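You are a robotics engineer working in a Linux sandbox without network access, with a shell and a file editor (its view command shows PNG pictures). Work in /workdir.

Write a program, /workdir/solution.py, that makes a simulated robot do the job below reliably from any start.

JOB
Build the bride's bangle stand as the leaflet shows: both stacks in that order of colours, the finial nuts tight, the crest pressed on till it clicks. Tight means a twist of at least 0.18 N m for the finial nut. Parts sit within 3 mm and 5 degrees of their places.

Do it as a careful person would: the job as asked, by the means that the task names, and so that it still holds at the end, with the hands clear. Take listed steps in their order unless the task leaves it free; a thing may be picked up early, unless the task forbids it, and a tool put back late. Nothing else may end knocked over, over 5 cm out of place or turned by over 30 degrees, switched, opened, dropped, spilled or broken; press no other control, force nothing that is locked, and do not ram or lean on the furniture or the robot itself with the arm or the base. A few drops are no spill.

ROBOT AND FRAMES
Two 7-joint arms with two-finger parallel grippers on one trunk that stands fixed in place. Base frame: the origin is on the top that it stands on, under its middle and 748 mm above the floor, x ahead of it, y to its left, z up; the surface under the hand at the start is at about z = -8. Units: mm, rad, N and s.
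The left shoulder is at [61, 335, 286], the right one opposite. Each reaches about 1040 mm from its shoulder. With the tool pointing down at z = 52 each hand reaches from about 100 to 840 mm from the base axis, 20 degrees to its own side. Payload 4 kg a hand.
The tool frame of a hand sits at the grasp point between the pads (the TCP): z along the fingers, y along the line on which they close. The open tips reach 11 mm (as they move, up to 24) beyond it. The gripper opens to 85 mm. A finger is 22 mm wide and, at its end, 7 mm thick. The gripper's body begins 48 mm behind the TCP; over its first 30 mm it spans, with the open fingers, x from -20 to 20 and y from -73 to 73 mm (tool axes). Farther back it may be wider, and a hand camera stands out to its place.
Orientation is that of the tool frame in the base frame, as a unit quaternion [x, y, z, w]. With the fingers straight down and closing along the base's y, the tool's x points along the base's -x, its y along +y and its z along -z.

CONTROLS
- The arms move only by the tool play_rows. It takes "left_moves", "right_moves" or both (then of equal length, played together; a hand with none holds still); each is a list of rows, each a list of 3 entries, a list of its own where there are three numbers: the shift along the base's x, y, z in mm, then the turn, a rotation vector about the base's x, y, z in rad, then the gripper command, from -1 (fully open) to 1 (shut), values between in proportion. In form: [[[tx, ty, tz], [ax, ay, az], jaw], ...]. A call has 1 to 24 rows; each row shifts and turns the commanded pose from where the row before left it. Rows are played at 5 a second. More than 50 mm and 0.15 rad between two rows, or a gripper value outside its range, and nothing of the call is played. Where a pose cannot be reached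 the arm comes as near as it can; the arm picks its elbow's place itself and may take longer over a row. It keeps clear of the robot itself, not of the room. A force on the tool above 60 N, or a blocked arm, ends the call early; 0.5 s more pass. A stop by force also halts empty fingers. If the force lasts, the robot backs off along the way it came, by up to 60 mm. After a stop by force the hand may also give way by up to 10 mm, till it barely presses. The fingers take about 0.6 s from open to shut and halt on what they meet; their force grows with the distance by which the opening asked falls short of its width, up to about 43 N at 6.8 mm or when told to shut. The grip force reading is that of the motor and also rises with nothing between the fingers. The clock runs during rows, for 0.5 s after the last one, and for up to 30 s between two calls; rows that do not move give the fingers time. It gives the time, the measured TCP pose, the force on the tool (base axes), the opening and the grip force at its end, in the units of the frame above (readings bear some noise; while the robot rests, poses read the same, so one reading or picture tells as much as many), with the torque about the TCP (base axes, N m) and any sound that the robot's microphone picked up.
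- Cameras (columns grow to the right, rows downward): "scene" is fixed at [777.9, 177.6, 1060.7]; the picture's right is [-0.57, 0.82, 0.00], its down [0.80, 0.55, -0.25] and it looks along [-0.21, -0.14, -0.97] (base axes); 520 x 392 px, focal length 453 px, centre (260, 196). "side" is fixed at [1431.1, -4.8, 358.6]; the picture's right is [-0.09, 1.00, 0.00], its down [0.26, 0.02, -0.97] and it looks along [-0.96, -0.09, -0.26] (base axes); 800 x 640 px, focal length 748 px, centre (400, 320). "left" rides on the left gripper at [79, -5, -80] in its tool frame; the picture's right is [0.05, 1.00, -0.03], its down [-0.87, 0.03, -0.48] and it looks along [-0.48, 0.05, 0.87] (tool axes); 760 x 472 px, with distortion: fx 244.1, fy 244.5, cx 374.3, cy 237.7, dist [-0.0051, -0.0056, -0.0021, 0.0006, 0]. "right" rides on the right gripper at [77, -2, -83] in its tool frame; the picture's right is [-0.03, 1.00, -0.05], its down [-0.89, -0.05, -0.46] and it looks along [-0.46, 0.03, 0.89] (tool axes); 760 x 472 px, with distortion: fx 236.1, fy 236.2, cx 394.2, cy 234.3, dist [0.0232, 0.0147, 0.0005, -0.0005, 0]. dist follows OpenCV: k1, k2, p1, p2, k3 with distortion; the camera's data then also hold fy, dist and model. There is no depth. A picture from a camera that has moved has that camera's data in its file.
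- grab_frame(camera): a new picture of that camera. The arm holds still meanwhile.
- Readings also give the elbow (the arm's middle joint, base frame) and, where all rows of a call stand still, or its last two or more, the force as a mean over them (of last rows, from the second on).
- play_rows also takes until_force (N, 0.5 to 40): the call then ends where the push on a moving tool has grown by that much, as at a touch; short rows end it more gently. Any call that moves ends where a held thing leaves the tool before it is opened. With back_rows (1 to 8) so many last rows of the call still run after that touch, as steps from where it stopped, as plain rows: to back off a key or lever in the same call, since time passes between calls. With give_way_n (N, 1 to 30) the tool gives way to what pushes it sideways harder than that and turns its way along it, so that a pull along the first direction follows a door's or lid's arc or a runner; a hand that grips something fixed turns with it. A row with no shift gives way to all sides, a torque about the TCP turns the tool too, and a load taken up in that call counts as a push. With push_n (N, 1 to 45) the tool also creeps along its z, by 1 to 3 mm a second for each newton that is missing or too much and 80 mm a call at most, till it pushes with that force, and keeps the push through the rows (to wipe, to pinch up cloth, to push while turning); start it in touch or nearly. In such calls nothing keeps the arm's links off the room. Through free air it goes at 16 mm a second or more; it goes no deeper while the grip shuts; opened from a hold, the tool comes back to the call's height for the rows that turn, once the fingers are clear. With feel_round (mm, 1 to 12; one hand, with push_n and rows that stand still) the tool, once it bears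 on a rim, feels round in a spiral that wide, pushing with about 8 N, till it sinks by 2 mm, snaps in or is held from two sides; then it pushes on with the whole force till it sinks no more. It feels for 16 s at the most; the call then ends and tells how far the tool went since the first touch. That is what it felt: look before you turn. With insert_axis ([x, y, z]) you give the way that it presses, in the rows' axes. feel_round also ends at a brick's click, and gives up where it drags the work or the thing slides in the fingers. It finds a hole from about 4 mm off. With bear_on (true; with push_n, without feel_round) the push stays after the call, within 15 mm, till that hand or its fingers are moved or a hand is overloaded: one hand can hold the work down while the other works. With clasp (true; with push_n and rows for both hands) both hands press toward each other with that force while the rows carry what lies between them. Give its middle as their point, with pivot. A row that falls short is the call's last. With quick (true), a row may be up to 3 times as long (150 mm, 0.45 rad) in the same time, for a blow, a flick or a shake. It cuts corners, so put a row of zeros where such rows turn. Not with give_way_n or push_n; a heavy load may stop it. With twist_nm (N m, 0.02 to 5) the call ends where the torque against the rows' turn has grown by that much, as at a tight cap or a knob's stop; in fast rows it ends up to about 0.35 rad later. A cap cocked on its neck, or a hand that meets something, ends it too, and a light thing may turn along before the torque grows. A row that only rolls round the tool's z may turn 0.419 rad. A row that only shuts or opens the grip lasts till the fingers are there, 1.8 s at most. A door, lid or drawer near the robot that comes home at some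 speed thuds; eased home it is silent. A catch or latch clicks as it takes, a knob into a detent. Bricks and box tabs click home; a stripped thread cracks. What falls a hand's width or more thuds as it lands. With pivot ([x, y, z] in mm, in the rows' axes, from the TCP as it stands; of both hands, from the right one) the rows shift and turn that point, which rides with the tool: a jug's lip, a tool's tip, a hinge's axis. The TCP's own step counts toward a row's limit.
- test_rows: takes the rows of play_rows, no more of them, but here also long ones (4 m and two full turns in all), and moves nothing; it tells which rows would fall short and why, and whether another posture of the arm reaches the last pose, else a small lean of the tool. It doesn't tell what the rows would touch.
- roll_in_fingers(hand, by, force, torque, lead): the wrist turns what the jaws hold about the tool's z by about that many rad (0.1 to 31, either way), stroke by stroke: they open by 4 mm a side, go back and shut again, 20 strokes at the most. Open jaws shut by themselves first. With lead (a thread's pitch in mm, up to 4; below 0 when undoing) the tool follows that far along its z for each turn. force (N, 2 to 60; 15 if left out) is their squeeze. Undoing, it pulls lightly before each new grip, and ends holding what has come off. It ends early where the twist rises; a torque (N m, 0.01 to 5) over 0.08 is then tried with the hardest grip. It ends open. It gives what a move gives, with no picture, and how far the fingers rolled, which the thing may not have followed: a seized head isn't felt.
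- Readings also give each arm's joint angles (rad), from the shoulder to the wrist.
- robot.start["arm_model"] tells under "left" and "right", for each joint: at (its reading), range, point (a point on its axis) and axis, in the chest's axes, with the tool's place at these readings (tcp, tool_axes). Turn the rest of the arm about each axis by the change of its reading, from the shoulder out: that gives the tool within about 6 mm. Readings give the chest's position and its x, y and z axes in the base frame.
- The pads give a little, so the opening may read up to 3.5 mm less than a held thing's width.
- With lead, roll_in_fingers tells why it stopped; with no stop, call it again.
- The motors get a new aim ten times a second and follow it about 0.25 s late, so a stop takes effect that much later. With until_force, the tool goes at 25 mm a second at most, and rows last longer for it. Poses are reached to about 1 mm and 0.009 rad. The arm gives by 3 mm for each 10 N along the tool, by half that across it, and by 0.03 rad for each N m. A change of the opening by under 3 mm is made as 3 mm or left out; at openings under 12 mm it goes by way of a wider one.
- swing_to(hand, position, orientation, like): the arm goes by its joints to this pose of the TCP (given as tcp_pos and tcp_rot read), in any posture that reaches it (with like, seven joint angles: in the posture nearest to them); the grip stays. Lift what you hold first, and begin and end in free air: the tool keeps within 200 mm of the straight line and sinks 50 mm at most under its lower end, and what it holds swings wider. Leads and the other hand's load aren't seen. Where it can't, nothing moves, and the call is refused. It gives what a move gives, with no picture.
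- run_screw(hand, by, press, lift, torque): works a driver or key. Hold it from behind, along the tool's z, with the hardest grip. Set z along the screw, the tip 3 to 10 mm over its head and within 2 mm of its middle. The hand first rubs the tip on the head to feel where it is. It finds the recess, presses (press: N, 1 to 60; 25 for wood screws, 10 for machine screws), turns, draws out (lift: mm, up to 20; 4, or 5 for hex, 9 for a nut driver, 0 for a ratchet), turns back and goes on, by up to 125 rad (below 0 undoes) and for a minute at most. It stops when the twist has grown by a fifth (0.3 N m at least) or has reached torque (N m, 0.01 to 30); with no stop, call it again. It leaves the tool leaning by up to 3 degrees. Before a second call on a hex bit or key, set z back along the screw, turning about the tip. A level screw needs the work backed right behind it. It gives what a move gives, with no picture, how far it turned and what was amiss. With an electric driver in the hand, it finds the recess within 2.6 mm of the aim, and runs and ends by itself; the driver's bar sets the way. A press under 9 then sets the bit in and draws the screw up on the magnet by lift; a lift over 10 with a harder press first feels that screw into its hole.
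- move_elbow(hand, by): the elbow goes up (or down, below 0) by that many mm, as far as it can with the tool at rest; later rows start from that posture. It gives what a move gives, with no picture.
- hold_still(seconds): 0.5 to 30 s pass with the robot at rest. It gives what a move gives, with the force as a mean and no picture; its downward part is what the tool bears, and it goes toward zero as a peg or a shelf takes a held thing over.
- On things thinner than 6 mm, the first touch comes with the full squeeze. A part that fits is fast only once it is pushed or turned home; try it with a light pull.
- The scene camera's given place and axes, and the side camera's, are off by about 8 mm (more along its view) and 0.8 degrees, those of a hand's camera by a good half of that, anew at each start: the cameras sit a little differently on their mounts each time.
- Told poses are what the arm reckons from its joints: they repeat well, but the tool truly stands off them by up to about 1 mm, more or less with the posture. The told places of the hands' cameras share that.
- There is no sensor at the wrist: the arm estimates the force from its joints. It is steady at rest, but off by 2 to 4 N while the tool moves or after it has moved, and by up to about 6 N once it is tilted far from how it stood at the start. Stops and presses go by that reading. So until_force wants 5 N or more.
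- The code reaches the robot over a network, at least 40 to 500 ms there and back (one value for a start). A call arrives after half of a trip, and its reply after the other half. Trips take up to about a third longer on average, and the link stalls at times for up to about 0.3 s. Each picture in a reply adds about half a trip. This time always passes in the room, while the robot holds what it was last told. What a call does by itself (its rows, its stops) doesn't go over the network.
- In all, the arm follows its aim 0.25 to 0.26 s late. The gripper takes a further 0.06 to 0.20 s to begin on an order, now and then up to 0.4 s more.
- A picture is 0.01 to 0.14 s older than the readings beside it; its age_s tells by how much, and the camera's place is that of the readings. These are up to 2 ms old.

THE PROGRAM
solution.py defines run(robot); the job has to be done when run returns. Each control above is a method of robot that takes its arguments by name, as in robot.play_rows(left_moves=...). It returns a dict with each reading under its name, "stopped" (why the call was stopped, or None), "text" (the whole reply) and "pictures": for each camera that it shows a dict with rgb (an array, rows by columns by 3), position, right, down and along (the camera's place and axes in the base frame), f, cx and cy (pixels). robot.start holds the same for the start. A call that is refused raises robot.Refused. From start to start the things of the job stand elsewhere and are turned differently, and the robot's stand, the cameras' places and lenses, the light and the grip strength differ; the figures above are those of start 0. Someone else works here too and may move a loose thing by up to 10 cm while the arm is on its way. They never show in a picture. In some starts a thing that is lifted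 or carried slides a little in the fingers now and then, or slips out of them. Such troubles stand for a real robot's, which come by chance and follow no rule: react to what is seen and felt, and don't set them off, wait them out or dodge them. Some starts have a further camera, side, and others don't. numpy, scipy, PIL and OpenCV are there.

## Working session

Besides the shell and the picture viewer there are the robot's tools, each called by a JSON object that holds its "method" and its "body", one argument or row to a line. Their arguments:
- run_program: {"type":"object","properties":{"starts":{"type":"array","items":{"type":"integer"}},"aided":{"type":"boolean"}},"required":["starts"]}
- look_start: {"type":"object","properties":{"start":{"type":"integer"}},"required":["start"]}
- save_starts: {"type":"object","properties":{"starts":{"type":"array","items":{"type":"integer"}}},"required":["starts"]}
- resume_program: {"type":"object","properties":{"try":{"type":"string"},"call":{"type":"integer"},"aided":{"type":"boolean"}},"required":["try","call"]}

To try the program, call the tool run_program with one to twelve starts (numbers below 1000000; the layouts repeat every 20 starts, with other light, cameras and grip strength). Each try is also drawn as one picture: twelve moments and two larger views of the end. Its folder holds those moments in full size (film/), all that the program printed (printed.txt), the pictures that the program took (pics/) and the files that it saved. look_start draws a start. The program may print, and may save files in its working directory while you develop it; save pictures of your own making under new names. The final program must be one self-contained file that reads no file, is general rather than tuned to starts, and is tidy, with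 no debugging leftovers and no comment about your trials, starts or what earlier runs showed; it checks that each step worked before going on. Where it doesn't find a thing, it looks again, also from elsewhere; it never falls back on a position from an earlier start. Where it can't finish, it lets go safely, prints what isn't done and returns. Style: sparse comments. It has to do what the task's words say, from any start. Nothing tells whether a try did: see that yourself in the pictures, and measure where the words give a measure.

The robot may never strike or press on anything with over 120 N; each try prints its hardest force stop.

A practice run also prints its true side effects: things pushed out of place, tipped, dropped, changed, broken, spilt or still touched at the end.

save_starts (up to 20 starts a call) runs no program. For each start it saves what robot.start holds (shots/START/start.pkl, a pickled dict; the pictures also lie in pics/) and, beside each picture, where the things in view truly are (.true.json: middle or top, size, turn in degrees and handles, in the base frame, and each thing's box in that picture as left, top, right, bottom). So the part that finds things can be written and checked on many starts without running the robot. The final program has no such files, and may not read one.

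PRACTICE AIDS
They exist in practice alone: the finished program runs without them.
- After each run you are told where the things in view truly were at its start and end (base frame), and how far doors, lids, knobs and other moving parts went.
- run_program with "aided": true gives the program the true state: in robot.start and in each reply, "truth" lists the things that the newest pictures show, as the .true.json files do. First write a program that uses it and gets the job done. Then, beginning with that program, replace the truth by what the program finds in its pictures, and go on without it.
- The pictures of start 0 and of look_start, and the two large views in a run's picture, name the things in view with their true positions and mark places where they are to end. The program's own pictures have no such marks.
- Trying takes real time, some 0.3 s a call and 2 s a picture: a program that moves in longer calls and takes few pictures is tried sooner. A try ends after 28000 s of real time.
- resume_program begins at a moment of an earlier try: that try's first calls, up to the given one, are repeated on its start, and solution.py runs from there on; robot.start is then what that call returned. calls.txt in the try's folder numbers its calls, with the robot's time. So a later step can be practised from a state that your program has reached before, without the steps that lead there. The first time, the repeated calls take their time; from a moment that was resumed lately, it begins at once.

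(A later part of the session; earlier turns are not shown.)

```bash
cd /workdir && cat src/f_scene.py
```

```text
# ---------------------------------------------------------------- finding things

class Plan:
    """Several views merged into one from straight above, sharp at one level."""

    def __init__(self, views, level, low, high, step, tall=()):
        self.low, self.step, self.level = np.array(low, float), step, level
        self.eye = np.array([450.0, 0.0, 1e5])
        x, y = np.meshgrid(np.arange(low[0], high[0], 4 * step), np.arange(low[1], high[1], 4 * step))
        coarse = np.stack([x + 1.5 * step, y + 1.5 * step, np.full_like(x, level)], -1)
        total, weight = 0.0, 1e-12
        for view in views:
            clear = view.open.copy()
            for thing in tall:
                for solid in thing.body.solids:
                    corners = apply(thing.T, solid.corners())
                    if np.all((corners - view.eye) @ view.T[:3, 2] > 5):
                        cv2.fillConvexPoly(clear, cv2.convexHull(view.project(corners).astype(np.int32)), 0)
            fade = np.minimum(cv2.distanceTransform(np.pad(clear[1:-1, 1:-1], 1), cv2.DIST_L2, 3) / 25, 1) ** 3
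            distance = norm(coarse - view.eye)
            worth = ((view.eye[2] - level) / distance) ** 10 * (300 / distance) ** 3
            maps = cv2.resize(np.dstack([view.project(coarse), worth]).astype(np.float32), None, fx=4, fy=4)
            colours, seen = view.sample(maps[..., :2], np.dstack([np.log(view.rgb + np.float32(10)), fade]))
            share = (colours[..., 3] * seen * maps[..., 2])[..., None]
            total, weight = total + share * (colours[..., :3] - view.cast), weight + share
        self.rgb = np.clip(np.exp(total / weight) - 10, 0, 255).astype(np.float32)
        self.open = cv2.erode((weight[..., 0] > 1e-5).astype(np.uint8), np.ones((5, 5)))
        self.evidence = None

    def project(self, points):
        return (np.asarray(points)[..., :2] - self.low) / self.step

    def sample(self, pixels, image=None):
        return None, np.ones(pixels.shape[:2], bool)

    def place(self, pixels):
        return np.asarray(pixels) * self.step + self.low

    def footprint(self, things, margin):
        mask = np.zeros(self.open.shape, np.uint8)
        for thing in things:
            for solid in thing.body.solids:
                hull = cv2.convexHull(np.round(self.project(apply(thing.T, solid.corners()))).astype(np.int32))
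                if thing.kind not in COLOURS:
                    cv2.fillConvexPoly(mask, hull, 1)
                cv2.polylines(mask, [hull], True, 1, max(1, round(2 * margin / self.step)))
        return mask > 0

    def sweep(self, body, turns, taken, count, least):
        """The poses, best first, at which the outline of the body shows."""
        if self.evidence is None:
            t = gradients(self)
            self.evidence = []
            for nx, ny, _ in circle(16)[:8] @ turn(EZ, 11.25):
                across = np.maximum(t @ np.float32([nx * nx, 2 * nx * ny, ny * ny]), 0)
                evidence = edge_evidence(np.sqrt(across), across / (t[..., 0] + t[..., 2] + 1e-6)) * self.open
                self.evidence.append(np.pad(cv2.GaussianBlur(evidence, (0, 0), 0.7), 130))
        rows, columns = self.open.shape
        best, which = np.zeros((rows, columns), np.float32), np.zeros((rows, columns), int)
        middle = (body.bounds.low + body.bounds.high) / 2
        for k, R in enumerate(turns):
            thing = Thing("", body, pose(np.append(self.low, 0) - R @ middle, R))
            points, runs, lengths = outline(thing, self, most=int(np.clip(1.5 * thing.reach, 36, 140)))
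            pixels, normals = on_picture(self, thing.T, points, runs)
            bins = np.round(np.arctan2(normals[:, 1], normals[:, 0]) * 8 / np.pi).astype(int) % 8
            score = np.zeros_like(best)
            for (u, v), b, length in zip(np.round(pixels).astype(int) + 130, bins, lengths):
                cv2.scaleAdd(self.evidence[b][v:v + rows, u:u + columns], float(length), score, score)
            which[score > best] = k
            np.maximum(best, score, best)
        best[taken] = 0
        poses = []
        while len(poses) < count and best.max() > least:
            v, u = np.unravel_index(best.argmax(), best.shape)
            R = turns[which[v, u]]
            poses.append(pose(np.append(self.place((u, v)), self.level) - R @ middle, R))
            cv2.circle(best, (int(u), int(v)), round(15 / self.step), 0, -1)
        return poses


def hues(rgb, cast=0.0):
    """Log ratios of red to green and of green to blue, and log brightness."""
    c = np.log(np.asarray(rgb, np.float32) + 10) - cast
    return np.stack([c[..., 0] - c[..., 1], c[..., 1] - c[..., 2], c[..., 1]], -1)


def is_velvet(h):
    return (h[..., 1] < -0.14) & (h[..., 0] - h[..., 1] > 0.3)


def surface_hues(thing, views, others=()):
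    """Hues of points spread over the thing's visible faces."""
    edges, found = thing.body.edges, [np.zeros((0, 3))]
    edges = edges[::len(edges) // 400 + 1]
    for view in views:
        sight = unit(apply(inv(thing.T), view.eye) - edges[:, :3])
        points = edges[np.sum((edges[:, 6:9] + edges[:, 9:12]) * sight, 1) > 0.3]
        points = apply(thing.T, points[:, :3] - 0.6 * (points[:, 6:9] + points[:, 9:12]))
        for other in in_the_way(thing, [view], others):
            points = points[~hidden(points, view.eye, other, 3.0)]
        if len(points):
            colours, seen = view.sample(view.project(points)[None])
            found.append(hues(colours[seen], view.cast))
    return np.concatenate(found)


def colour_name(h):
    """The bangle colour that most of the hues speak for, and their share."""
    warm, yellow = h[:, 0], h[:, 1]
    red = (warm > 0.4) & (warm > yellow + 0.1)
    green = (warm < -0.15) & (yellow > 0.05)
    gold = (yellow > 0.42) & (warm > 0.12) & ~red
    white = ~(red | green | gold) & (h[:, 2] > 4.5)
    shares = np.sum([gold, red, 0.7 * white, green], 1) / max(len(h), 1)
    return COLOURS[shares.argmax()], shares.max()


def best_views(point, views, count, tall=()):
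    """The nearest views that show the point, from unlike directions."""
    around = point + np.vstack([12 * circle(6), np.zeros(3)])
    worth = {}
    for view in views:
        shown = view.sample(view.project(around)[None])[1][0]
        for thing in tall if shown.any() else ():
            shown &= ~hidden(around, view.eye, thing, 3.0)
        if shown.sum() >= 3:
            worth[view] = shown.mean() ** 2 / norm(view.eye - point) ** 2
    chosen = []
    while worth and len(chosen) < count:
        view = max(worth, key=worth.get)
        if len(chosen) > 1 and norm(view.eye - point) > 1.9 * norm(chosen[0].eye - point):
            break
        chosen.append(view)
        worth = {v: w * min(1, 0.3 + angle(v.eye - point, view.eye - point) / 25) for v, w in worth.items() if v is not view}
    return chosen


def grid(*axes):
    return np.array(list(itertools.product(*axes)), float)


def span(half, step):
    return np.arange(-(half // step), half // step + 1) * step


def search(thing, views, turns, shifts, others=()):
    """Puts the thing where it matches best, of all turns about its middle and all shifts."""
    others = in_the_way(thing, views, others)
    start, middle, best = thing.T, thing.middle, (-1.0, None)
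    for R in turns:
        thing.T = pose(middle) @ pose(R=R) @ pose(-middle) @ start
        scores = match(thing, views, shifts, others, most=60)
        if scores.max() > best[0]:
            best = scores.max(), shifted(thing.T, shifts[scores.argmax()])
    thing.quality, thing.T = best


def yaws(step, end=360, first=np.eye(3)):
    return [turn(EZ, a) @ first for a in np.arange(0, end, step)]


UPRIGHT = [np.eye(3)]
LYING = turn(EX, 90)
LOOSE = COLOURS + ("roll", "bar", "nut", "crest")
WANTED = {"roll": 2, "ring": 12, "bar": 1, "crest": 1, "holder": 1, "nut": 2, "rest": 2}
FREEDOM = {"bar": FREE, "crest": FREE, "holder": SHIFT, "rest": LEVEL, "base": LEVEL}
LEAST_QUALITY = {"ring": 0.36, "roll": 0.4, "bar": 0.3, "crest": 0.3, "holder": 0.35, "nut": 0.33, "rest": 0.4, "base": 0.25}


def family(kind):
    return "ring" if kind in COLOURS else kind


class Scene:
    """What is known of the table and the things on it."""

    def __init__(self, shoulders):
        self.table = Thing("table", Body(Box((-2000, -2000, -200), (2000, 2000, 0))), pose((0, 0, -5)))
        self.things = [self.table] + make_fixtures(shoulders)
        self.base = self.leaflet = None
        self.fitted = []
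        self.resize(1.02)

    @property
    def level(self):
        return self.table.p[2]

    def resize(self, size):
        self.size, self.kit = size, make_kit(size)
        for thing in self.things:
            thing.body = self.kit.get(thing.kind, thing.body)

    def of(self, *kinds):
        return [thing for thing in self.things if thing.kind in kinds or family(thing.kind) in kinds]

    def loose(self, *kinds):
        return [thing for thing in self.of(*kinds) if thing not in self.fitted]

    def screens(self):
        return self.of("leaflet", "robot", "roll")

    def views_of(self, thing, views, count=4):
        return best_views(thing.middle, views, count, [t for t in self.screens() if t is not thing])

    def ground(self, point):
        """Height of the table, tray or base plate under the point."""
        for thing, height in [(self.base, PLATE_TOP * self.size)] + [(tray, TRAY_HEIGHT) for tray in self.of("tray")]:
            if thing and thing.distance(np.array([[point[0], point[1], self.level + 0.6 * height]]))[0] < 0:
                return self.level + height
        return self.level

    def find_leaflet(self, views, points):
        points = points[(points[:, 2] > 25) & (points[:, 2] < 275) & (norm(points[:, :2] - [300, 0]) < 600)]
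        normals = np.array([R[:, 2] for R in yaws(0.5, first=turn(EY, LEAFLET_SLOPE))])
        votes = np.array([np.histogram(points @ n, np.arange(-900, 901, 2))[0] for n in normals], float)
        votes = ndimage.gaussian_filter(votes, 1.0)
        k, offset = np.unravel_index(votes.argmax(), votes.shape)
        normal, points = normals[k], points[abs(points @ normals[k] - (2 * offset - 899)) < 4]
        if len(points) < 12:
            raise Trouble("the leaflet is not in sight")
        sheet = frame(np.median(points, 0), normal, np.cross(EZ, normal))
        leaflet = make_leaflet(sheet[:3, 3] - sheet[:3, 1] * (sheet[2, 3] - self.level) / sheet[2, 1], normal)
        views = [view for view in views if unit(view.eye - leaflet.p) @ normal > 0.35]
        shifts = grid(span(210, 1.5), span(9, 1.5), [0])
        inside = np.mean(abs(apply(inv(sheet), points)[:, 0] - shifts[:, :1]) < LEAFLET_HALF[0], 1)
        shifts = shifts @ sheet[:3, :3].T
        scores = [match(Thing("", leaflet.body, shifted(leaflet.T, part.mean(0))), views, part - part.mean(0))
                  for part in np.array_split(shifts, 60)]
        leaflet.T = shifted(leaflet.T, shifts[np.argmax(np.concatenate(scores) + inside)])
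        fit(leaflet, views, stiffness=[0.02, 0.02, 1, 300, 100, 300])
        self.leaflet = leaflet
        self.things += [leaflet, make_easel(leaflet, self.level)]

    def felt(self, plan):
        h = cv2.GaussianBlur(hues(plan.rgb), (0, 0), 1.0)
        free = (plan.open > 0) & ~plan.footprint(self.of("leaflet", "easel", "robot"), 15)
        dull = free & (abs(h[..., 0]) < 0.3) & (abs(h[..., 1]) < 0.25) & (h[..., 2] < np.median(h[..., 2][free]) - 0.25)
        return h, ndimage.binary_opening(dull, iterations=2)

    def find_base(self, views, plan):
        taken = plan.footprint(self.of("leaflet", "easel", "robot"), 30)
        found = [Thing("base", self.kit["base"], T, berth=1.0) for T in plan.sweep(self.kit["base"], yaws(3, 180), taken, 3, 0.1)]
        for base in found:
            base.T[2, 3] = self.level
            search(base, self.views_of(base, views, 6), [turn(EZ, a) for a in span(3, 1)],
                   grid(span(5, 1.25), span(5, 1.25), span(9, 3)))
        if not found:
            raise Trouble("the stand's base is not in sight")
        self.base = max(found, key=lambda base: base.quality)
        self.things.append(self.base)
        self.measure_base(self.views_of(self.base, views, 8))

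    def measure_base(self, views):
        """Takes the kit's size and the table's height from the base."""
        for _ in range(3):
            self.resize(self.size * fit(self.base, views, SIZED[[0, 1, 2, 5, 6]], self.things))
        self.table.T = pose(self.base.p * EZ)
        for thing in self.of("tray", "easel"):
            thing.T[2, 3] = self.level

    def find_trays(self, views, plan):
        labels, count = ndimage.label(ndimage.binary_closing(self.felt(plan)[1], iterations=5))
        for k in np.argsort(-np.bincount(labels.ravel())[1:])[:5] + 1:
            pixels = np.argwhere(labels == k)[:, ::-1].astype(np.float32)
            middle, sides, degrees = cv2.minAreaRect(pixels)
            half = np.array(sides) * plan.step / 2
            log("tray?", plan.place(middle), half, len(pixels) / np.prod(sides)) #DEV
            if 95 < half.min() and half.max() < 175 and len(pixels) > 0.55 * np.prod(sides):
                T = pose(np.append(plan.place(middle), self.level), turn(EZ, degrees))
                self.things.append(Thing("tray", Body(Prism(rectangle(*half + 4), 0, TRAY_HEIGHT)), T))

    def roll_guesses(self, views, low, high):
        cells = np.stack(np.meshgrid(np.arange(low[0], high[0], 9.0), np.arange(low[1], high[1], 9.0),
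                                     self.level + np.arange(8, 125, 9.0), indexing="ij"), -1)
        votes, count = 0.0, 0.0
        for view in views:
            velvet = is_velvet(hues(cv2.blur(view.rgb, (3, 3)), view.cast)).astype(np.float32)
            velvet, seen = view.sample(view.project(cells.reshape(len(cells), -1, 3)), velvet)
            weight = seen / norm(cells.reshape(len(cells), -1, 3) - view.eye) ** 4
            votes, count = votes + np.stack([velvet * weight, velvet * seen]), count + weight
        solid = ((votes[0] > 0.62 * count) & (votes[1] > 1.5)).reshape(cells.shape[:3])
        for roll in self.of("roll"):
            solid[solid] = roll.distance(cells[solid]) > 10
        labels, _ = ndimage.label(solid)
        sizes = np.bincount(labels.ravel())[1:]
        for k in np.argsort(-sizes)[:4]:
            if sizes[k] > 30:
                yield pose(cells[labels == k + 1].mean(0))

    def examine(self, kind, T, views):
        """Fits a thing of the kind near a guessed pose; None if the pictures do not bear it out."""
        thing = Thing(kind, self.kit["red" if kind == "ring" else kind], T)
        views = self.views_of(thing, views)
        if len(views) < 2:
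            return None
        step = max(0.8, norm(views[0].eye - thing.p) / 300)
        near = grid(span(3.5, step), span(3.5, step), span(9, 2 * step))
        if kind == "roll":
            turns = UPRIGHT + [R for tilt in (45, 67, 90) for R in yaws(15, 180 if tilt == 90 else 360, turn(EX, tilt))]
            search(thing, views[:3], turns, grid(span(9, 3), span(9, 3), span(16, 4)))
            search(thing, views, [rotmat(thing.T[:3, :3] @ w) for w in grid(span(0.15, 0.075), span(0.15, 0.075), [0])], near)
        elif kind in ("nut", "crest"):
            tips = span(0.25, 0.25) if abs(thing.axis[2]) < 0.5 else [0]
            turns = [rotmat(thing.T[:3, :3] @ w) for w in grid(tips, [0], tips if kind == "crest" else [0])]
            search(thing, views, yaws(20 if kind == "nut" else 180) if len(tips) > 1 else UPRIGHT, near)
            search(thing, views, turns, near)
        else:
            search(thing, views, UPRIGHT, near, self.things)
        fit(thing, views, FREEDOM.get(kind, ROUND), self.things, (3, 2.5, 2, 1.5, 1.5))
        if kind == "ring":
            thing.kind = colour_name(surface_hues(thing, views, self.things))[0]
            thing.body = self.kit[thing.kind]
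            fit(thing, views, ROUND, self.things, (2, 1.5))
        return thing if self.plausible(thing, views) else None

    def plausible(self, thing, views):
        kind = family(thing.kind)
        h = surface_hues(thing, views, self.things)
        skin = apply(thing.T, thing.body.skin)
        foot = skin[:, 2].min() - self.level
        log("  seen", thing.kind, thing.middle, thing.axis, "q", thing.quality, "foot", foot, np.median(h, 0) if len(h) else 0, colour_name(h)[1], len(views)) #DEV
        if thing.quality < LEAST_QUALITY[kind] or len(h) < 10 or not -6 < foot < 28:
            return False
        solid = [other for other in self.things if other is not thing and other.kind not in ("table", "tray", "rest")]
        inner = thing.middle + (skin - thing.middle) * (1.0 if kind == "ring" else 0.6)
        if np.mean(clearance(inner[:, None], 0.0, solid, 5.0) < (0.5 if kind == "ring" else 0)) > 0.2:
            return False
        warm, yellow, _ = np.median(h, 0)
        if kind == "ring":
            name, share = colour_name(h)
            return name == thing.kind and share > 0.25
        if kind == "roll":
            return is_velvet(h).mean() > 0.5
        if kind in ("nut", "crest"):
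            return yellow > 0.4 and yellow > warm
        return warm > 0.15 and yellow < warm + (0.3 if kind == "bar" else 0.1)

    def scan(self, views, kinds, low=(-20, -720), high=(960, 720), step=1.5):
        """Looks for the things of the kinds that are not yet accounted for."""
        plans = {}
        for kind in WANTED:
            missing = WANTED[kind] - len(self.of(kind))
            if kind not in kinds or missing <= 0:
                continue
            guesses = self.roll_guesses(views, low, high) if kind == "roll" else []
            for height, turns in RESTING.get(kind, ()):
                if height not in plans:
                    plans[height] = Plan(views, self.level + height, low, high, step, self.screens())
                taken = plans[height].footprint([t for t in self.things if t.kind not in ("table", "tray", "rest")], 3)
                guesses += plans[height].sweep(self.kit["red" if kind == "ring" else kind], turns, taken, missing + 2, 0.2)
            found = [thing for thing in (self.examine(kind, T, views) for T in guesses) if thing]
            for thing in sorted(found, key=lambda thing: -thing.quality):
                if len(self.of(kind)) < WANTED[kind] and all(norm(thing.middle - t.middle) > 12 for t in self.of(kind)):
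                    self.things.append(thing)
        return plans


RESTING = {"ring": [(19, UPRIGHT)], "bar": [(25, yaws(3, 180))], "crest": [(13, yaws(12, first=turn(EX, 97)))],
           "holder": [(13, UPRIGHT)], "nut": [(19, yaws(20, first=LYING)), (19, UPRIGHT)], "rest": [(13, yaws(10, 180))]}
```

```bash
cd /workdir && cat src/g_arm.py exp/e1.py dev.py t10.py mont.py
```

```text
# ---------------------------------------------------------------- arms

class Arm:
    """One arm with its gripper and camera."""

    def __init__(self, cell, name):
        self.cell, self.name = cell, name
        start = cell.robot.start
        chest = pose(start["chest position"], np.transpose(start["chest axes"]))
        self.chain = Chain(start["arm_model"][name], chest)
        self.side = np.sign(self.chain.shoulder[1])
        self.mount = np.eye(4)
        self.opening = 85.0
        self.load, self.hold = None, None

    def reading(self, what):
        return np.array(self.cell.state[f"{self.name}_{what}"], float)

    @property
    def T(self):
        return pose(self.reading("tcp_pos"), Rotation.from_quat(self.reading("tcp_rot")).as_matrix())

    @property
    def q(self):
        return self.reading("joint angles")

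    @property
    def width(self):
        return float(self.reading("width"))

    @property
    def other(self):
        return next(arm for arm in self.cell.arms if arm is not self)

    def spheres(self, opening=None):
        spheres = hand_spheres(self.width if opening is None else opening)
        if self.load:
            spheres = np.vstack([spheres, np.insert(apply(self.hold, self.load.body.skin), 3, 2.0, 1)])
        return spheres

    def links(self, q):
        points = self.chain.forward(q)[0]
        return np.concatenate([np.linspace(points[:, 1], points[:, 3], 7, axis=1)[:, 2:],
                               np.linspace(points[:, 3], points[:, 5], 6, axis=1)[:, 1:]], 1)

    def room(self, q, things, spheres=None):
        """Clearance of the arm, and of the given hand spheres, in each posture."""
        centres, radii = self.links(q), np.full(10, LINK_RADIUS)
        if spheres is not None:
            centres = np.concatenate([centres, carried(self.chain.forward(q)[2], spheres[:, :3])], 1)
            radii = np.append(radii, spheres[:, 3])
        other = self.other
        theirs = np.vstack([other.links(other.q[None])[0], apply(other.T, np.outer([-20, -100, -170, -240], EZ))])
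        apart = norm(centres[:, :, None] - theirs) - radii[:, None] - np.append(np.full(10, LINK_RADIUS), [85, 110, 90, 55])
        return np.minimum(clearance(centres, radii, things), apart.min((1, 2)) - 10)

    def best_postures(self, paths, things, travel=0.25):
        """For each path of tool poses, the cost (inf: out of reach) and the best posture at its first pose."""
        n, steps = paths.shape[:2]
        q = self.chain.postures(paths.reshape(-1, 4, 4)).reshape(n, steps, -1, 7)
        cost = self.chain.strain(q).max(1) + travel * norm((q[:, 0] - self.q) * JOINT_EFFORT)
        cost[self.chain.margin(q).min(1) < 0.09] = np.inf
        cost[abs(q - q[:, :1]).max((1, 3)) > 2.2] = np.inf
        cost[abs(q[..., 0]).max(1) > 2.6] = np.inf
        large = [thing for thing in things if thing.kind in ("leaflet", "robot", "table", "base", "roll")]
        pending = np.arange(n)
        while len(pending):
            choice = cost[pending].argmin(1)
            alive = np.isfinite(cost[pending, choice])
            pending, choice = pending[alive], choice[alive]
            if len(pending):
                blocked = self.room(q[pending, :, choice].reshape(-1, 7), large).reshape(-1, steps).min(1) < 15
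                pending = pending[blocked]
                cost[pending, choice[blocked]] = np.inf
        return cost.min(1), q[np.arange(n), 0, cost.argmin(1)]

    def play(self, steps, **options):
        jaw = float(np.clip(1 - self.opening / 42.5, -1, 1))
        rows = [[[float(v) for v in shift], [float(v) for v in spin], jaw] for shift, spin in steps]
        for first in range(0, len(rows), 24):
            reply = self.cell.call("play_rows", **{f"{self.name}_moves": rows[first:first + 24]}, **options)
            if reply["stopped"]:
                break
        return reply

    def line(self, T, step=40.0, spin=0.14, rest=0, **options):
        """Moves the tool straight to T."""
        here = self.T
        shift, w = T[:3, 3] - here[:3, 3], rotvec(T[:3, :3] @ here[:3, :3].T)
        n = int(max(norm(shift) / step, norm(w) / spin)) + 1
        return self.play([(shift / n, w / n)] * n + [STILL] * rest, **options)

    def home_in(self, T, within=0.4, **options):
        """Moves the tool to T and takes out what the joints' friction leaves."""
        reply = self.line(T, **options)
        for _ in range(4):
            if reply["stopped"] or norm((self.T - T)[:3, 3] * [1, 1, 0.5]) < within:
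                break
            reply = self.line(T)
        return reply

    def set_jaws(self, opening):
        self.opening = float(np.clip(opening, 0, 85))
        return self.play([STILL])

    def route(self, T, q, things):
        """A clear way to posture q at T: (pose to rise to, postures to swing through), or None."""
        spheres, here, now = self.spheres(), self.T, self.q
        q = self.chain.settle(q[None], T)[0]

        def raised(T, q):
            levels, floor = [(T, q)], min(self.room(q[None], things, spheres)[0], 8) - 2
            inward = unit(np.append(T[:2, 3] - self.chain.shoulder[:2], 0)) * (1 if q[3] > 1.8 else -1)
            for rise in (40, 90, 150, 220, 300):
                for drift in (0.0, 0.3):
                    up = shifted(T, rise * (EZ + drift * inward))
                    way = np.array([blend(T, up, t) for t in np.linspace(0.1, 1, 8)])
                    qs = self.chain.settle(np.tile(q, (8, 1)), way)
                    if (up[2, 3] < 470 and self.chain.margin(qs).min() > min(0.04, self.chain.margin(q))
                            and gap(self.chain.forward(qs)[2][-1], up)[0] < 1
                            and self.room(qs, things, spheres).min() > floor):
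                        levels.append((up, qs[-1]))
                        break
            return levels

        def clear(a, b):
            qs = np.linspace(a, b, int(abs((b - a) * JOINT_EFFORT).max() / 0.035) + 3)
            tcp = self.chain.forward(qs)[2][:, :3, 3]
            astray = norm(tcp[:, None] - np.linspace(tcp[0], tcp[-1], 20)).min(1).max()
            if astray > 185 or tcp[:, 2].min() < tcp[[0, -1], 2].min() - 40:
                return False
            room = self.room(qs, things, spheres)
            return room.min() > np.clip(room[[0, -1]].min() - 2, 12, 22)

        pairs = sorted(itertools.product(raised(here, now), raised(T, q)), key=lambda p: p[0][0][2, 3] + p[1][0][2, 3])
        for (up, a), (_, b) in pairs:
            if clear(a, b):
                return up, [b]
        for (up, a), (_, b) in pairs[::-1][:6]:
            for via in self.waypoints((a + b) / 2):
                if clear(a, via) and clear(via, b):
                    return up, [via, b]
        return None

    def waypoints(self, like):
        spots = [pose((x, self.side * y, 400), turn(EZ, yaw) @ DOWN)
                 for x, y in ((480, 200), (380, 450), (420, 0)) for yaw in range(0, 360, 60)]
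        q = self.chain.postures(np.array(spots), (0,)).reshape(-1, 7)
        q = q[self.chain.margin(q) > 0.1]
        return q[np.argsort(norm(q - like))[:8]]

    def travel(self, T, q=None):
        """Takes the tool to T by a way that is clear of everything known."""
        things = self.cell.obstacles()
        if q is None:
            cost, (q,) = self.best_postures(T[None, None], things)
            if np.isinf(cost[0]):
                raise Trouble(f"the {self.name} arm does not reach its goal")
        if self.goes_straight(T, q, things):
            return self.checked(self.line(T), T)
        route = self.route(T, q, things)
        if route is None:
            raise Trouble(f"no clear way for the {self.name} arm")
        up, postures = route
        if gap(up, self.T)[0] > 1:
            self.checked(self.line(up), up)
        for posture in postures:
            goal = self.chain.forward(posture[None])[2][0]
            self.checked(self.cell.call("swing_to", hand=self.name, position=goal[:3, 3].tolist(), like=posture.tolist(),
                                        orientation=Rotation.from_matrix(goal[:3, :3]).as_quat().tolist()), goal)
            log("   swing dq", self.q - posture) #DEV
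        if gap(self.T, T)[0] > 3:
            self.checked(self.line(T), T)

    def goes_straight(self, T, q, things):
        here = self.T
        distance, degrees = gap(here, T)
        if distance > 160 or degrees > 35 or abs(q - self.q).max() > 0.9:
            return False
        qs = self.chain.settle(np.tile(self.q, (14, 1)), np.array([blend(here, T, t) for t in np.linspace(0, 1, 14)]))
        room = self.room(qs, things, self.spheres())
        return (room.min() > min(room[[0, -1]].min() - 1, 10) and self.chain.margin(qs).min() > 0.06
                and self.chain.strain(qs[-1]) < self.chain.strain(q) + 0.5)

    def checked(self, reply, T):
        distance, degrees = gap(self.T, T)
        if reply["stopped"] or distance > 8 or degrees > 4:
            raise Trouble(f"the {self.name} arm did not arrive: {reply['stopped'] or 'out of reach'}")
        return reply

    def look(self):
        picture = self.cell.robot.grab_frame(camera=self.name)["pictures"][self.name]
        view = View(picture, self.mount)
        view.hide(self.T, self.width)
        keep_view(self, picture, view) #DEV
        return view


LINK_RADIUS = 55.0
JOINT_EFFORT = np.array([1.0, 1.0, 1.0, 1.0, 0.7, 0.7, 0.45])
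STILL = (np.zeros(3), np.zeros(3))


class Cell:
    def __init__(self, robot):
        self.robot, self.state = robot, dict(robot.start)
        self.arms = [Arm(self, n) for n in HANDS]
        self.things=[Thing('table',Body(Box((-2000,-2000,-100),(2000,2000,0))),pose()),
          Thing('robot',Body(Box((-60,-55,-20),(85,55,120)),Box((-200,-25,0),(20,25,900))),pose())]
        self.lid=Thing('leaflet',Body(Box((-2000,-2000,-100),(2000,2000,270))),pose())
        self.things.append(self.lid)
    def obstacles(self): return self.things
    def call(self, name, **kw):
        r=getattr(self.robot,name)(**kw); self.state.update(r); _D['t']=r['t']; _D['calls']+=1
        return r
def run(robot):
    _D['f']=open('log.txt','w')
    c=Cell(robot); L,R=c.arms
    for a in c.arms:
        a.line(shifted(a.T,[0,0,340-a.T[2,3]]))
    for a in c.arms: a.travel(pose((380,a.side*520,380),turn(EZ,90)@DOWN))
    PP=[]
    for a in c.arms:
        V=[]
        for x,y,yaw,tilt in ((430,330,0,0),(560,300,70,25),(450,200,130,-25),(330,160,200,20),(480,60,250,0),(600,0,180,-25),(560,60,90,25),(450,0,20,25)):
            try: a.travel(pose((x,a.side*y,330),turn(EZ,yaw)@turn(EY,tilt)@DOWN))
            except Trouble as e: log(e); continue
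            V.append(a.look()); log(a.q)
        a.mount,P=calibrate(V,a.mount); log(calibrate.info[:3]); PP.append(P)
        a.travel(pose((380,a.side*520,380),turn(EZ,90)@DOWN))
    P=np.vstack(PP); P=P[(P[:,2]>25)&(P[:,2]<280)&(norm(P[:,:2]-[400,0])<600)]
    c.things.remove(c.lid)
    c.things.append(Thing('leaflet',Body(*[Box(p-20,p+20) for p in P[::4]]),pose()))
    tr=robot.start['truth']
    for t in tr:
        h=np.array(t['size'])/2 if not t['tilt'] else np.array([50,50,25])
        c.things.append(Thing('base',Body(Box(-h,h)),pose(t['centre'],turn(EZ,t['yaw']))))
    def orbit(a,p,n=5,dist=135):
        C=[];E=[]
        for az in range(0,360,20):
          for el in (88,65,45,30):
            for off in (-30,-15,0):
              for flip in (1,-1):
               for dd in (0,25,60):
                e=turn(EZ,az)@turn(EY,-el)@EX
                cam=frame(np.array(p)+e*(dist+dd),-e,flip*EZ)@pose(R=turn(EY,27+off))
                C.append(cam@pose((-80,0,82)));E.append((*e,dd))
        C=np.array(C);E=np.array(E); sp=a.spheres()
        ok=clearance(carried(C,sp[:,:3]),sp[:,3],c.things)>22; C=C[ok];E=E[ok]
        ok=carried(C,sp[:,:3])[...,2].min(1)>35; C=C[ok];E=E[ok]
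        used=[]
        for i in range(n):
            cost,q=a.best_postures(C[:,None],c.things)
            cost=cost+E[:,3]/30+(-6*np.min([norm(E[:,:3]-u) for u in used],0) if used else -10*E[:,2])
            k=cost.argmin(); used.append(E[k,:3])
            try: a.travel(C[k],q[k])
            except (Trouble,robot.Refused) as e: log(e); continue
            v=a.look(); log('view',v.n,p,E[k])
    for p in ((588,-317,3),(646,-317,12),(512,-181,4),(624,-155,7),(713,-207,8),(709,-377,70)): orbit(R,p)
    T=R.T
    for d in ([3,0,0],[0,3,0],[-1,0,0],[0,-1,0],[.5,.5,0],[0,0,5]):
        T=shifted(T,d)
        for i in range(3): R.line(T); log('fine',d,(R.T-T)[:3,3],gap(R.T,T)[1])
    for w in (58,24,0,85): R.set_jaws(w); R.look()
    R.travel(pose((380,-520,380),turn(EZ,90)@DOWN))
    for p in ((508,-28,110),(459,-46,30),(139,132,14)): orbit(L,p,4)
    L.travel(pose((380,520,380),turn(EZ,90)@DOWN))
import glob, json, pickle, sys, os, time
import numpy as np, cv2
np.set_printoptions(precision=2,suppress=True,linewidth=200)
from mont import mont
for _f in sorted(glob.glob('/workdir/src/[a-y]_*.py')):
    exec(compile(open(_f).read(),_f,'exec'))
def pic(path):
    d=json.load(open(path[:-4]+'.json')); d['rgb']=cv2.imread(path)[...,::-1]; return d
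def start(s): return pickle.load(open(f'/workdir/shots/{s}/start.pkl','rb'))
def truth(s):
    th={}
    for f in glob.glob(f'/workdir/shots/{s%20}/pics/*.true.json'):
        for t in json.load(open(f))['things']: th[(t['name'],tuple(t['centre']))]=t
    return list(th.values())
def bgr(a): return np.ascontiguousarray(np.clip(a,0,255).astype(np.uint8)[...,::-1])
def load_views(run):
    out={}; f=open(f'/workdir/runs/{run}/views.pkl','rb'); recs=[]
    while True:
        try: recs.append(pickle.load(f))
        except EOFError: break
    mounts={r['hand']:r['mount'] for r in recs}
    files=sorted([f for f in glob.glob(f'/workdir/runs/{run}/pics/*.png') if not os.path.basename(f).startswith('000_') and f.endswith(('left.png','right.png'))],key=lambda f:int(os.path.basename(f).split('_')[0]))
    for r,f in zip(recs,files):
        v=View(pic(f),mounts[r['hand']]); v.hide(r['T'],r['width']); v.rec=r; v.n=r['n']; out[r['n']]=v
    return out
def facing(v,p,half,k,gamma=.8,up=EZ):
    F=frame(p,np.array(p)-v.eye,np.cross(np.array(p)-v.eye,up))
    u,w=np.meshgrid(*[np.arange(-half,half,1/k)]*2)
    px=v.project(apply(F,np.stack([u,w,0*u],-1))).astype(np.float32)
    return bgr(255*(cv2.remap(v.rgb,px,None,cv2.INTER_CUBIC)/255)**gamma)
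def ortho(v,F,ur,vr,k,step=10,gamma=.7):
    u,w=np.meshgrid(np.arange(*ur,1/k),np.arange(vr[1],vr[0],-1/k))
    im=cv2.remap(v.rgb,v.project(apply(F,np.stack([u,w,0*u],-1))).astype(np.float32),None,cv2.INTER_CUBIC); im=bgr(255*(im/255)**gamma)
    if step:
      for a in range(-500,500,step):
        for b in range(-500,500,step): cv2.circle(im,(int((a-ur[0])*k),int((vr[1]-b)*k)),1,(0,0,255) if a*b==0 else (0,255,0),-1)
    return im
def overlay(v,things,p=None,half=40,size=300,others=(),gamma=.75):
    if p is None: b=things[0].body.bounds; p=apply(things[0].T,(b.low+b.high)/2)
    k=size/2/half; im=facing(v,p,half,k,gamma)[:size,:size].copy(); F=frame(p,np.array(p)-v.eye,np.cross(np.array(p)-v.eye,EZ))
    for t in things:
        P=apply(inv(F),apply(t.T,outline(t,v,others,400)[0])); d=norm(np.array(p)-v.eye)
        for q in (P[:,:2]*d/(d+P[:,2:])+half)*k: cv2.circle(im,tuple(np.round(q*8).astype(int).tolist()),5,(255,255,0),-1,cv2.LINE_AA,3)
    return im
def draw_plan(plan,things):
    im=bgr(255*(plan.rgb/255)**.8)
    for t in things:
        if t.kind=='table': continue
        for so in t.body.solids: cv2.polylines(im,[cv2.convexHull(np.round(plan.project(apply(t.T,so.corners()))*8).astype(np.int32))],True,(255,255,0),1,cv2.LINE_AA,3)
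        if t.kind not in('robot','tray','easel','rest'): cv2.putText(im,t.kind[:2] if t.kind in COLOURS else t.kind,tuple((plan.project(t.middle)+([-8,4] if t.kind in COLOURS else [8,-8])).astype(int).tolist()),0,.4,(255,255,255),1)
    return im
from dev import *
M=pickle.load(open('v/M3.pkl','rb')); out=[]
for s in (0,4,12,17):
    V=[]; lg=[l for l in pickle.load(open(f'runs/003_start{s}/log.pkl','rb')) if 't' in l]; lg=[start(s)]+lg
    for h in HANDS:
        for f,l in zip(sorted(glob.glob(f'runs/003_start{s}/pics/*_{h}.png'))[:10],lg):
            v=View(pic(f),M[s,h][0]); v.hand=h; v.hide(pose(l[h+'_tcp_pos'],Rotation.from_quat(l[h+'_tcp_rot']).as_matrix()),85)
            if all(norm(v.eye-w.eye)>20 for w in V): V.append(v)
    S=Scene([(60,330),(60,-330)]); t0=time.time()
    S.find_leaflet(V,np.vstack([M[s,h][1] for h in HANDS])); log('leaf',S.leaflet.p,S.leaflet.quality)
    for h in HANDS:
        vs=[v for v in V if v.hand==h]; P=Plan(vs,3,(-20,-720),(960,720),4,S.screens()); hh,m=S.felt(P)
        c=np.median(np.log(P.rgb[m]+10),0); log(h,c,m.sum())
        for v in vs: v.cast=np.float32(c-[4.45,4.45,4.53])
    P=Plan(V,S.level+18,(-20,-720),(960,720),2,S.screens())
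    S.find_base(V,P); log('base',S.base.p,S.size,S.base.quality,[t for t in truth(s) if 'base' in t['name']][0]['centre'])
    S.find_trays(V,Plan(V,S.level+8,(-20,-720),(960,720),2,S.screens()))
    _D['f']=None if s==int(sys.argv[1]) else open(os.devnull,'w')
    pl=S.scan(V,WANTED); _D['f']=None; log('time',time.time()-t0,{k:len(S.of(k)) for k in WANTED})
    out.append(draw_plan(pl[19],S.things)[80:800,20:620])
mont(out,3,'v/a.png')
import sys, cv2, numpy as np
def mont(ims, cols, out, scale=1.0, labels=None):
    h=max(i.shape[0] for i in ims); w=max(i.shape[1] for i in ims)
    rows=(len(ims)+cols-1)//cols
    M=np.zeros((rows*h,cols*w,3),np.uint8)
    for k,i in enumerate(ims):
        r,c=divmod(k,cols)
        M[r*h:r*h+i.shape[0],c*w:c*w+i.shape[1]]=i
        if labels: cv2.putText(M,str(labels[k]),(c*w+3,r*h+16),0,0.55,(0,255,255),1)
    if scale!=1: M=cv2.resize(M,None,fx=scale,fy=scale,interpolation=cv2.INTER_CUBIC if scale>1 else cv2.INTER_AREA)
    cv2.imwrite(out,M)
```

View /workdir/start0/pics/000_scene.png

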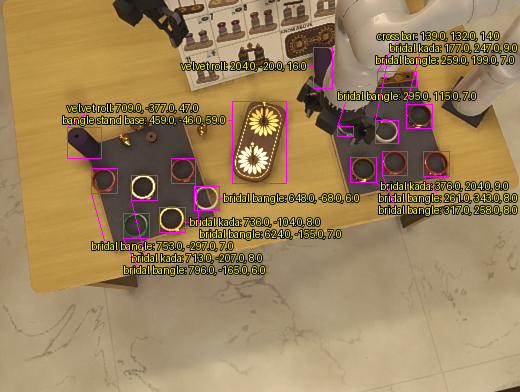

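View /workdir/start0/pics/000_left.png

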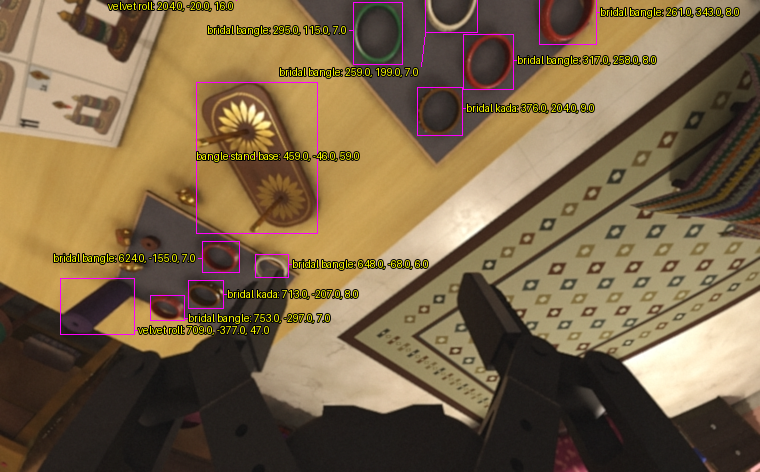

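```bash
cd /workdir && sed -i '1a from dev import _D' t10.py && time python3 t10.py 0 2>&1 | tail -80
```

```text
[0 0s 1r] leaf [ 229.96 -195.37  128.37] 0.82
[0 0s 1r] left [4.48 4.35 4.27] 9088
[0 0s 1r] right [4.47 4.3  4.21] 6057
[0 0s 4r] base [458.56 -45.94  -8.78] 1.0 0.49 [459.0, -46.0, 59.0]
[0 0s 4r] tray? [505.75 531.24] [165.76 532.6 ] 0.24
[0 0s 4r] tray? [ 731.81 -243.75] [141.26 190.63] 0.66
[0 0s 4r] tray? [235.17 164.13] [187.16 128.37] 0.73
[0 0s 4r] tray? [ 857.66 -550.78] [99.98 97.84] 0.58
[0 0s 4r] tray? [866.23 433.38] [ 68.29 134.71] 0.16
[0 0s 5r]   seen roll [ 708.89 -376.59   46.61] [-0.01 -0.    1.  ] q 0.85 foot 7.9 [ 0.16 -0.27  3.82] 0.0 4
[0 0s 6r]   seen roll [205.44 -18.81  14.55] [ 0.78  0.62 -0.01] q 0.76 foot -0.67 [ 0.16 -0.33  3.96] 0.01 4
[0 0s 6r]   seen roll [ 948.3  -449.69   94.21] [0.47 0.88 0.09] q 0.25 foot 75.79 [0.24 0.06 3.86] 0.38 4
[0 0s 7r]   seen roll [248.16  39.66 104.23] [0.75 0.66 0.06] q 0.31 foot 86.89 [ 0.1  -0.07  4.39] 0.2 4
[0 0s 8r]   seen white [259.73 199.51  10.86] [-0.03 -0.02  1.  ] q 0.77 foot 12.02 [-0.    0.04  5.05] 0.66 4
[0 0s 8r]   seen white [648.63 -68.12   6.98] [0.02 0.03 1.  ] q 0.72 foot 8.11 [0.01 0.08 5.14] 0.7 4
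[0 0s 8r]   seen red [317.17 258.92   7.18] [-0.   -0.01  1.  ] q 0.84 foot 8.8 [0.73 0.02 4.16] 0.91 4
[0 0s 8r]   seen red [ 625.25 -156.02    5.92] [ 0.04 -0.01  1.  ] q 0.8 foot 6.81 [0.64 0.1  4.16] 0.86 4
[0 0s 8r]   seen white [375.71 203.76  11.76] [-0. -0.  1.] q 0.8 foot 13.82 [0.22 0.36 4.49] 0.25 4
[0 0s 8r]   seen gold [ 737.84 -104.98    6.  ] [-0.01 -0.03  1.  ] q 0.74 foot 5.59 [0.25 0.35 4.26] 0.39 4
[0 0s 8r]   seen red [261.14 342.91   8.34] [0.01 0.   1.  ] q 0.81 foot 9.87 [0.67 0.06 4.21] 0.87 4
[0 0s 8r]   seen green [ 796.75 -166.44    5.74] [ 0.01 -0.01  1.  ] q 0.74 foot 7.5 [-0.37  0.2   4.48] 0.9 4
[0 0s 8r]   seen green [294.9  115.32   4.78] [-0.09 -0.06  0.99] q 0.74 foot 3.94 [-0.46  0.22  4.65] 0.95 4
[0 0s 8r]   seen gold [ 714.26 -208.37    5.95] [-0.01 -0.01  1.  ] q 0.75 foot 5.92 [0.25 0.31 4.21] 0.35 4
[0 0s 8r]   seen red [ 753.15 -297.16    7.03] [ 0.03 -0.01  1.  ] q 0.77 foot 8.14 [0.55 0.12 4.26] 0.72 4
[0 0s 9r]   seen gold [177.47 247.74   8.6 ] [0. 0. 1.] q 0.72 foot 8.76 [0.24 0.36 4.3 ] 0.31 4
[0 0s 9r]   seen red [ 753.29 -297.12    7.1 ] [ 0.02 -0.01  1.  ] q 0.77 foot 8.4 [0.55 0.12 4.25] 0.72 4
[0 0s 9r]   seen green [ 786.42 -171.14   16.48] [ 0.04 -0.    1.  ] q 0.59 foot 17.74 [-0.3   0.14  4.4 ] 0.64 4
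[0 0s 10r]   seen bar [139.91 132.32  13.92] [-0.01 -0.01  1.  ] q 0.52 foot 17.78 [0.27 0.5  4.33] 0.67 4
[0 0s 10r]   seen bar [676.85 361.24  25.08] [0.   0.01 1.  ] q 0.23 foot 28.93 [-0.03  0.15  4.93] 0.48 4
[0 0s 10r]   seen bar [436.91 513.19  11.79] [-0.01 -0.03  1.  ] q 0.26 foot 14.91 [0.18 0.12 3.99] 0.25 3
[0 0s 11r]   seen crest [946.56 461.03  -8.06] [-0.68  0.73  0.02] q 0.32 foot -7.76 [-0.04  0.1   5.12] 0.67 4
[0 0s 11r]   seen crest [554.02 638.78   9.55] [ 0.72  0.61 -0.33] q 0.28 foot 11.35 [-0.04  0.11  4.51] 0.36 4
[0 0s 12r]   seen crest [ 588.9  -315.56    4.7 ] [ 0.58 -0.76 -0.28] q 0.49 foot 6.52 [0.29 0.58 4.41] 0.67 4
[0 0s 12r]   seen holder [ 599.95 -270.66    5.32] [0. 0. 1.] q 0.69 foot 9.38 [0.3  0.13 4.08] 0.02 4
[0 0s 12r]   seen holder [541.65 509.09  -1.71] [0. 0. 1.] q 0.29 foot 2.35 [-0.02  0.15  4.75] 0.49 3
[0 0s 12r]   seen holder [489.42 563.69   0.69] [0. 0. 1.] q 0.32 foot 4.75 [-0.01  0.16  4.84] 0.54 3
[0 0s 12r]   seen nut [543.61 504.42  23.04] [0.38 0.82 0.42] q 0.29 foot 16.1 [-0.04  0.14  4.98] 0.57 3
[0 0s 12r]   seen nut [552.92 640.22   5.72] [ 0.68 -0.73  0.11] q 0.31 foot 2.11 [-0.04  0.11  4.56] 0.41 4
[0 0s 12r]   seen nut [456.6  582.94  12.07] [0.01 1.   0.08] q 0.31 foot 8.5 [-0.02  0.15  4.56] 0.39 3
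[0 0s 12r]   seen nut [683.69 683.78   8.9 ] [ 0.66 -0.7  -0.26] q 0.24 foot 6.28 [-0.04  0.09  5.13] 0.51 4
[0 0s 12r]   seen nut [545.54 503.77  18.14] [-0.14 -0.2   0.97] q 0.24 foot 9.03 [-0.04  0.14  4.95] 0.51 3
[0 0s 13r]   seen nut [ 640.37 -317.32   17.91] [-0.13  0.12  0.98] q 0.5 foot 9.24 [0.19 0.49 4.35] 0.53 4
[0 0s 13r]   seen nut [ 510.8  -181.35    7.09] [ 0.11 -0.04  0.99] q 0.61 foot -0.99 [0.27 0.7  4.47] 0.87 4
[0 0s 13r]   seen nut [485.61 560.02  23.55] [-0.03  0.04  1.  ] q 0.3 foot 15.91 [-0.02  0.16  4.87] 0.5 3
[0 0s 13r]   seen rest [940.12 232.97  -3.15] [0. 0. 1.] q 0.34 foot 1.62 [0.01 0.12 4.83] 0.41 4
[0 0s 13r]   seen rest [485.4  451.23  10.4 ] [0. 0. 1.] q 0.3 foot 15.18 [-0.02  0.09  4.92] 0.47 3
[0 0s 13r]   seen rest [918.51 213.92   3.44] [0. 0. 1.] q 0.34 foot 8.22 [0.01 0.14 4.79] 0.51 4
[0 0s 13r]   seen rest [468.72 469.49   6.88] [0. 0. 1.] q 0.3 foot 11.66 [-0.02  0.09  4.91] 0.48 3
[0 0s 13r] time 12.49 {'roll': 2, 'ring': 12, 'bar': 1, 'crest': 1, 'holder': 1, 'nut': 2, 'rest': 0}
[0 0s 14r] leaf [213.7   35.4  127.64] 0.83
[0 0s 14r] left [4.38 4.22 4.17] 8171
[0 0s 14r] right [4.49 4.39 4.3 ] 9566
[0 0s 17r] base [445.76  25.95  -9.37] 1.01 0.41 [445.0, 27.0, 58.0]
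[0 0s 17r] tray? [498.96 242.63] [131.91 148.04] 0.87
[0 0s 17r] tray? [837.2  357.07] [355.62 114.87] 0.41
[0 0s 17r] tray? [ 453.35 -317.49] [145.04 124.93] 0.86
[0 0s 17r] tray? [ 759.11 -204.42] [310.16  39.19] 0.59
[0 0s 17r] tray? [664. 660.] [64. 48.] 0.57
[0 0s 26r] time 12.88 {'roll': 2, 'ring': 11, 'bar': 1, 'crest': 0, 'holder': 1, 'nut': 2, 'rest': 0}
[0 0s 27r] leaf [388.83 288.38 126.64] 0.48
[0 0s 27r] left [4.67 4.55 4.45] 5375
[0 0s 27r] right [4.61 4.54 4.41] 7580
[0 0s 30r] base [461.74  79.4   -4.43] 1.02 0.46 [462.0, 79.0, 62.0]
[0 0s 30r] tray? [ 225.81 -148.28] [127.69 141.8 ] 0.91
[0 0s 30r] tray? [ 680.18 -455.21] [389.95 112.61] 0.34
[0 0s 30r] tray? [712.32 148.79] [124.85 142.52] 0.77
[0 0s 30r] tray? [  42. -556.] [ 52. 136.] 0.4
[0 0s 30r] tray? [867. 675.] [63. 33.] 0.52
[0 0s 38r] time 11.32 {'roll': 2, 'ring': 12, 'bar': 1, 'crest': 1, 'holder': 1, 'nut': 0, 'rest': 0}
[0 0s 39r] leaf [189.46  -3.66 124.39] 0.53
[0 0s 39r] left [4.6  4.55 4.42] 6097
[0 0s 39r] right [4.58 4.42 4.29] 8266
[0 0s 42r] base [ 433.5  -169.77  -10.69] 1.06 0.43 [434.0, -170.0, 61.0]
[0 0s 42r] tray? [523.84 114.44] [162.05 149.96] 0.81
[0 0s 42r] tray? [ 383.59 -496.94] [189.8  165.71] 0.61
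[0 0s 42r] tray? [875. 373.] [335.  77.] 0.43
[0 0s 42r] tray? [ 705.49 -529.46] [104.71 162.75] 0.28
[0 0s 42r] tray? [915.  10.] [120.  37.] 0.59
[0 0s 50r] time 12.35 {'roll': 2, 'ring': 10, 'bar': 1, 'crest': 1, 'holder': 1, 'nut': 0, 'rest': 1}
real	0m50.958s
user	0m51.199s
sys	0m0.918s
```

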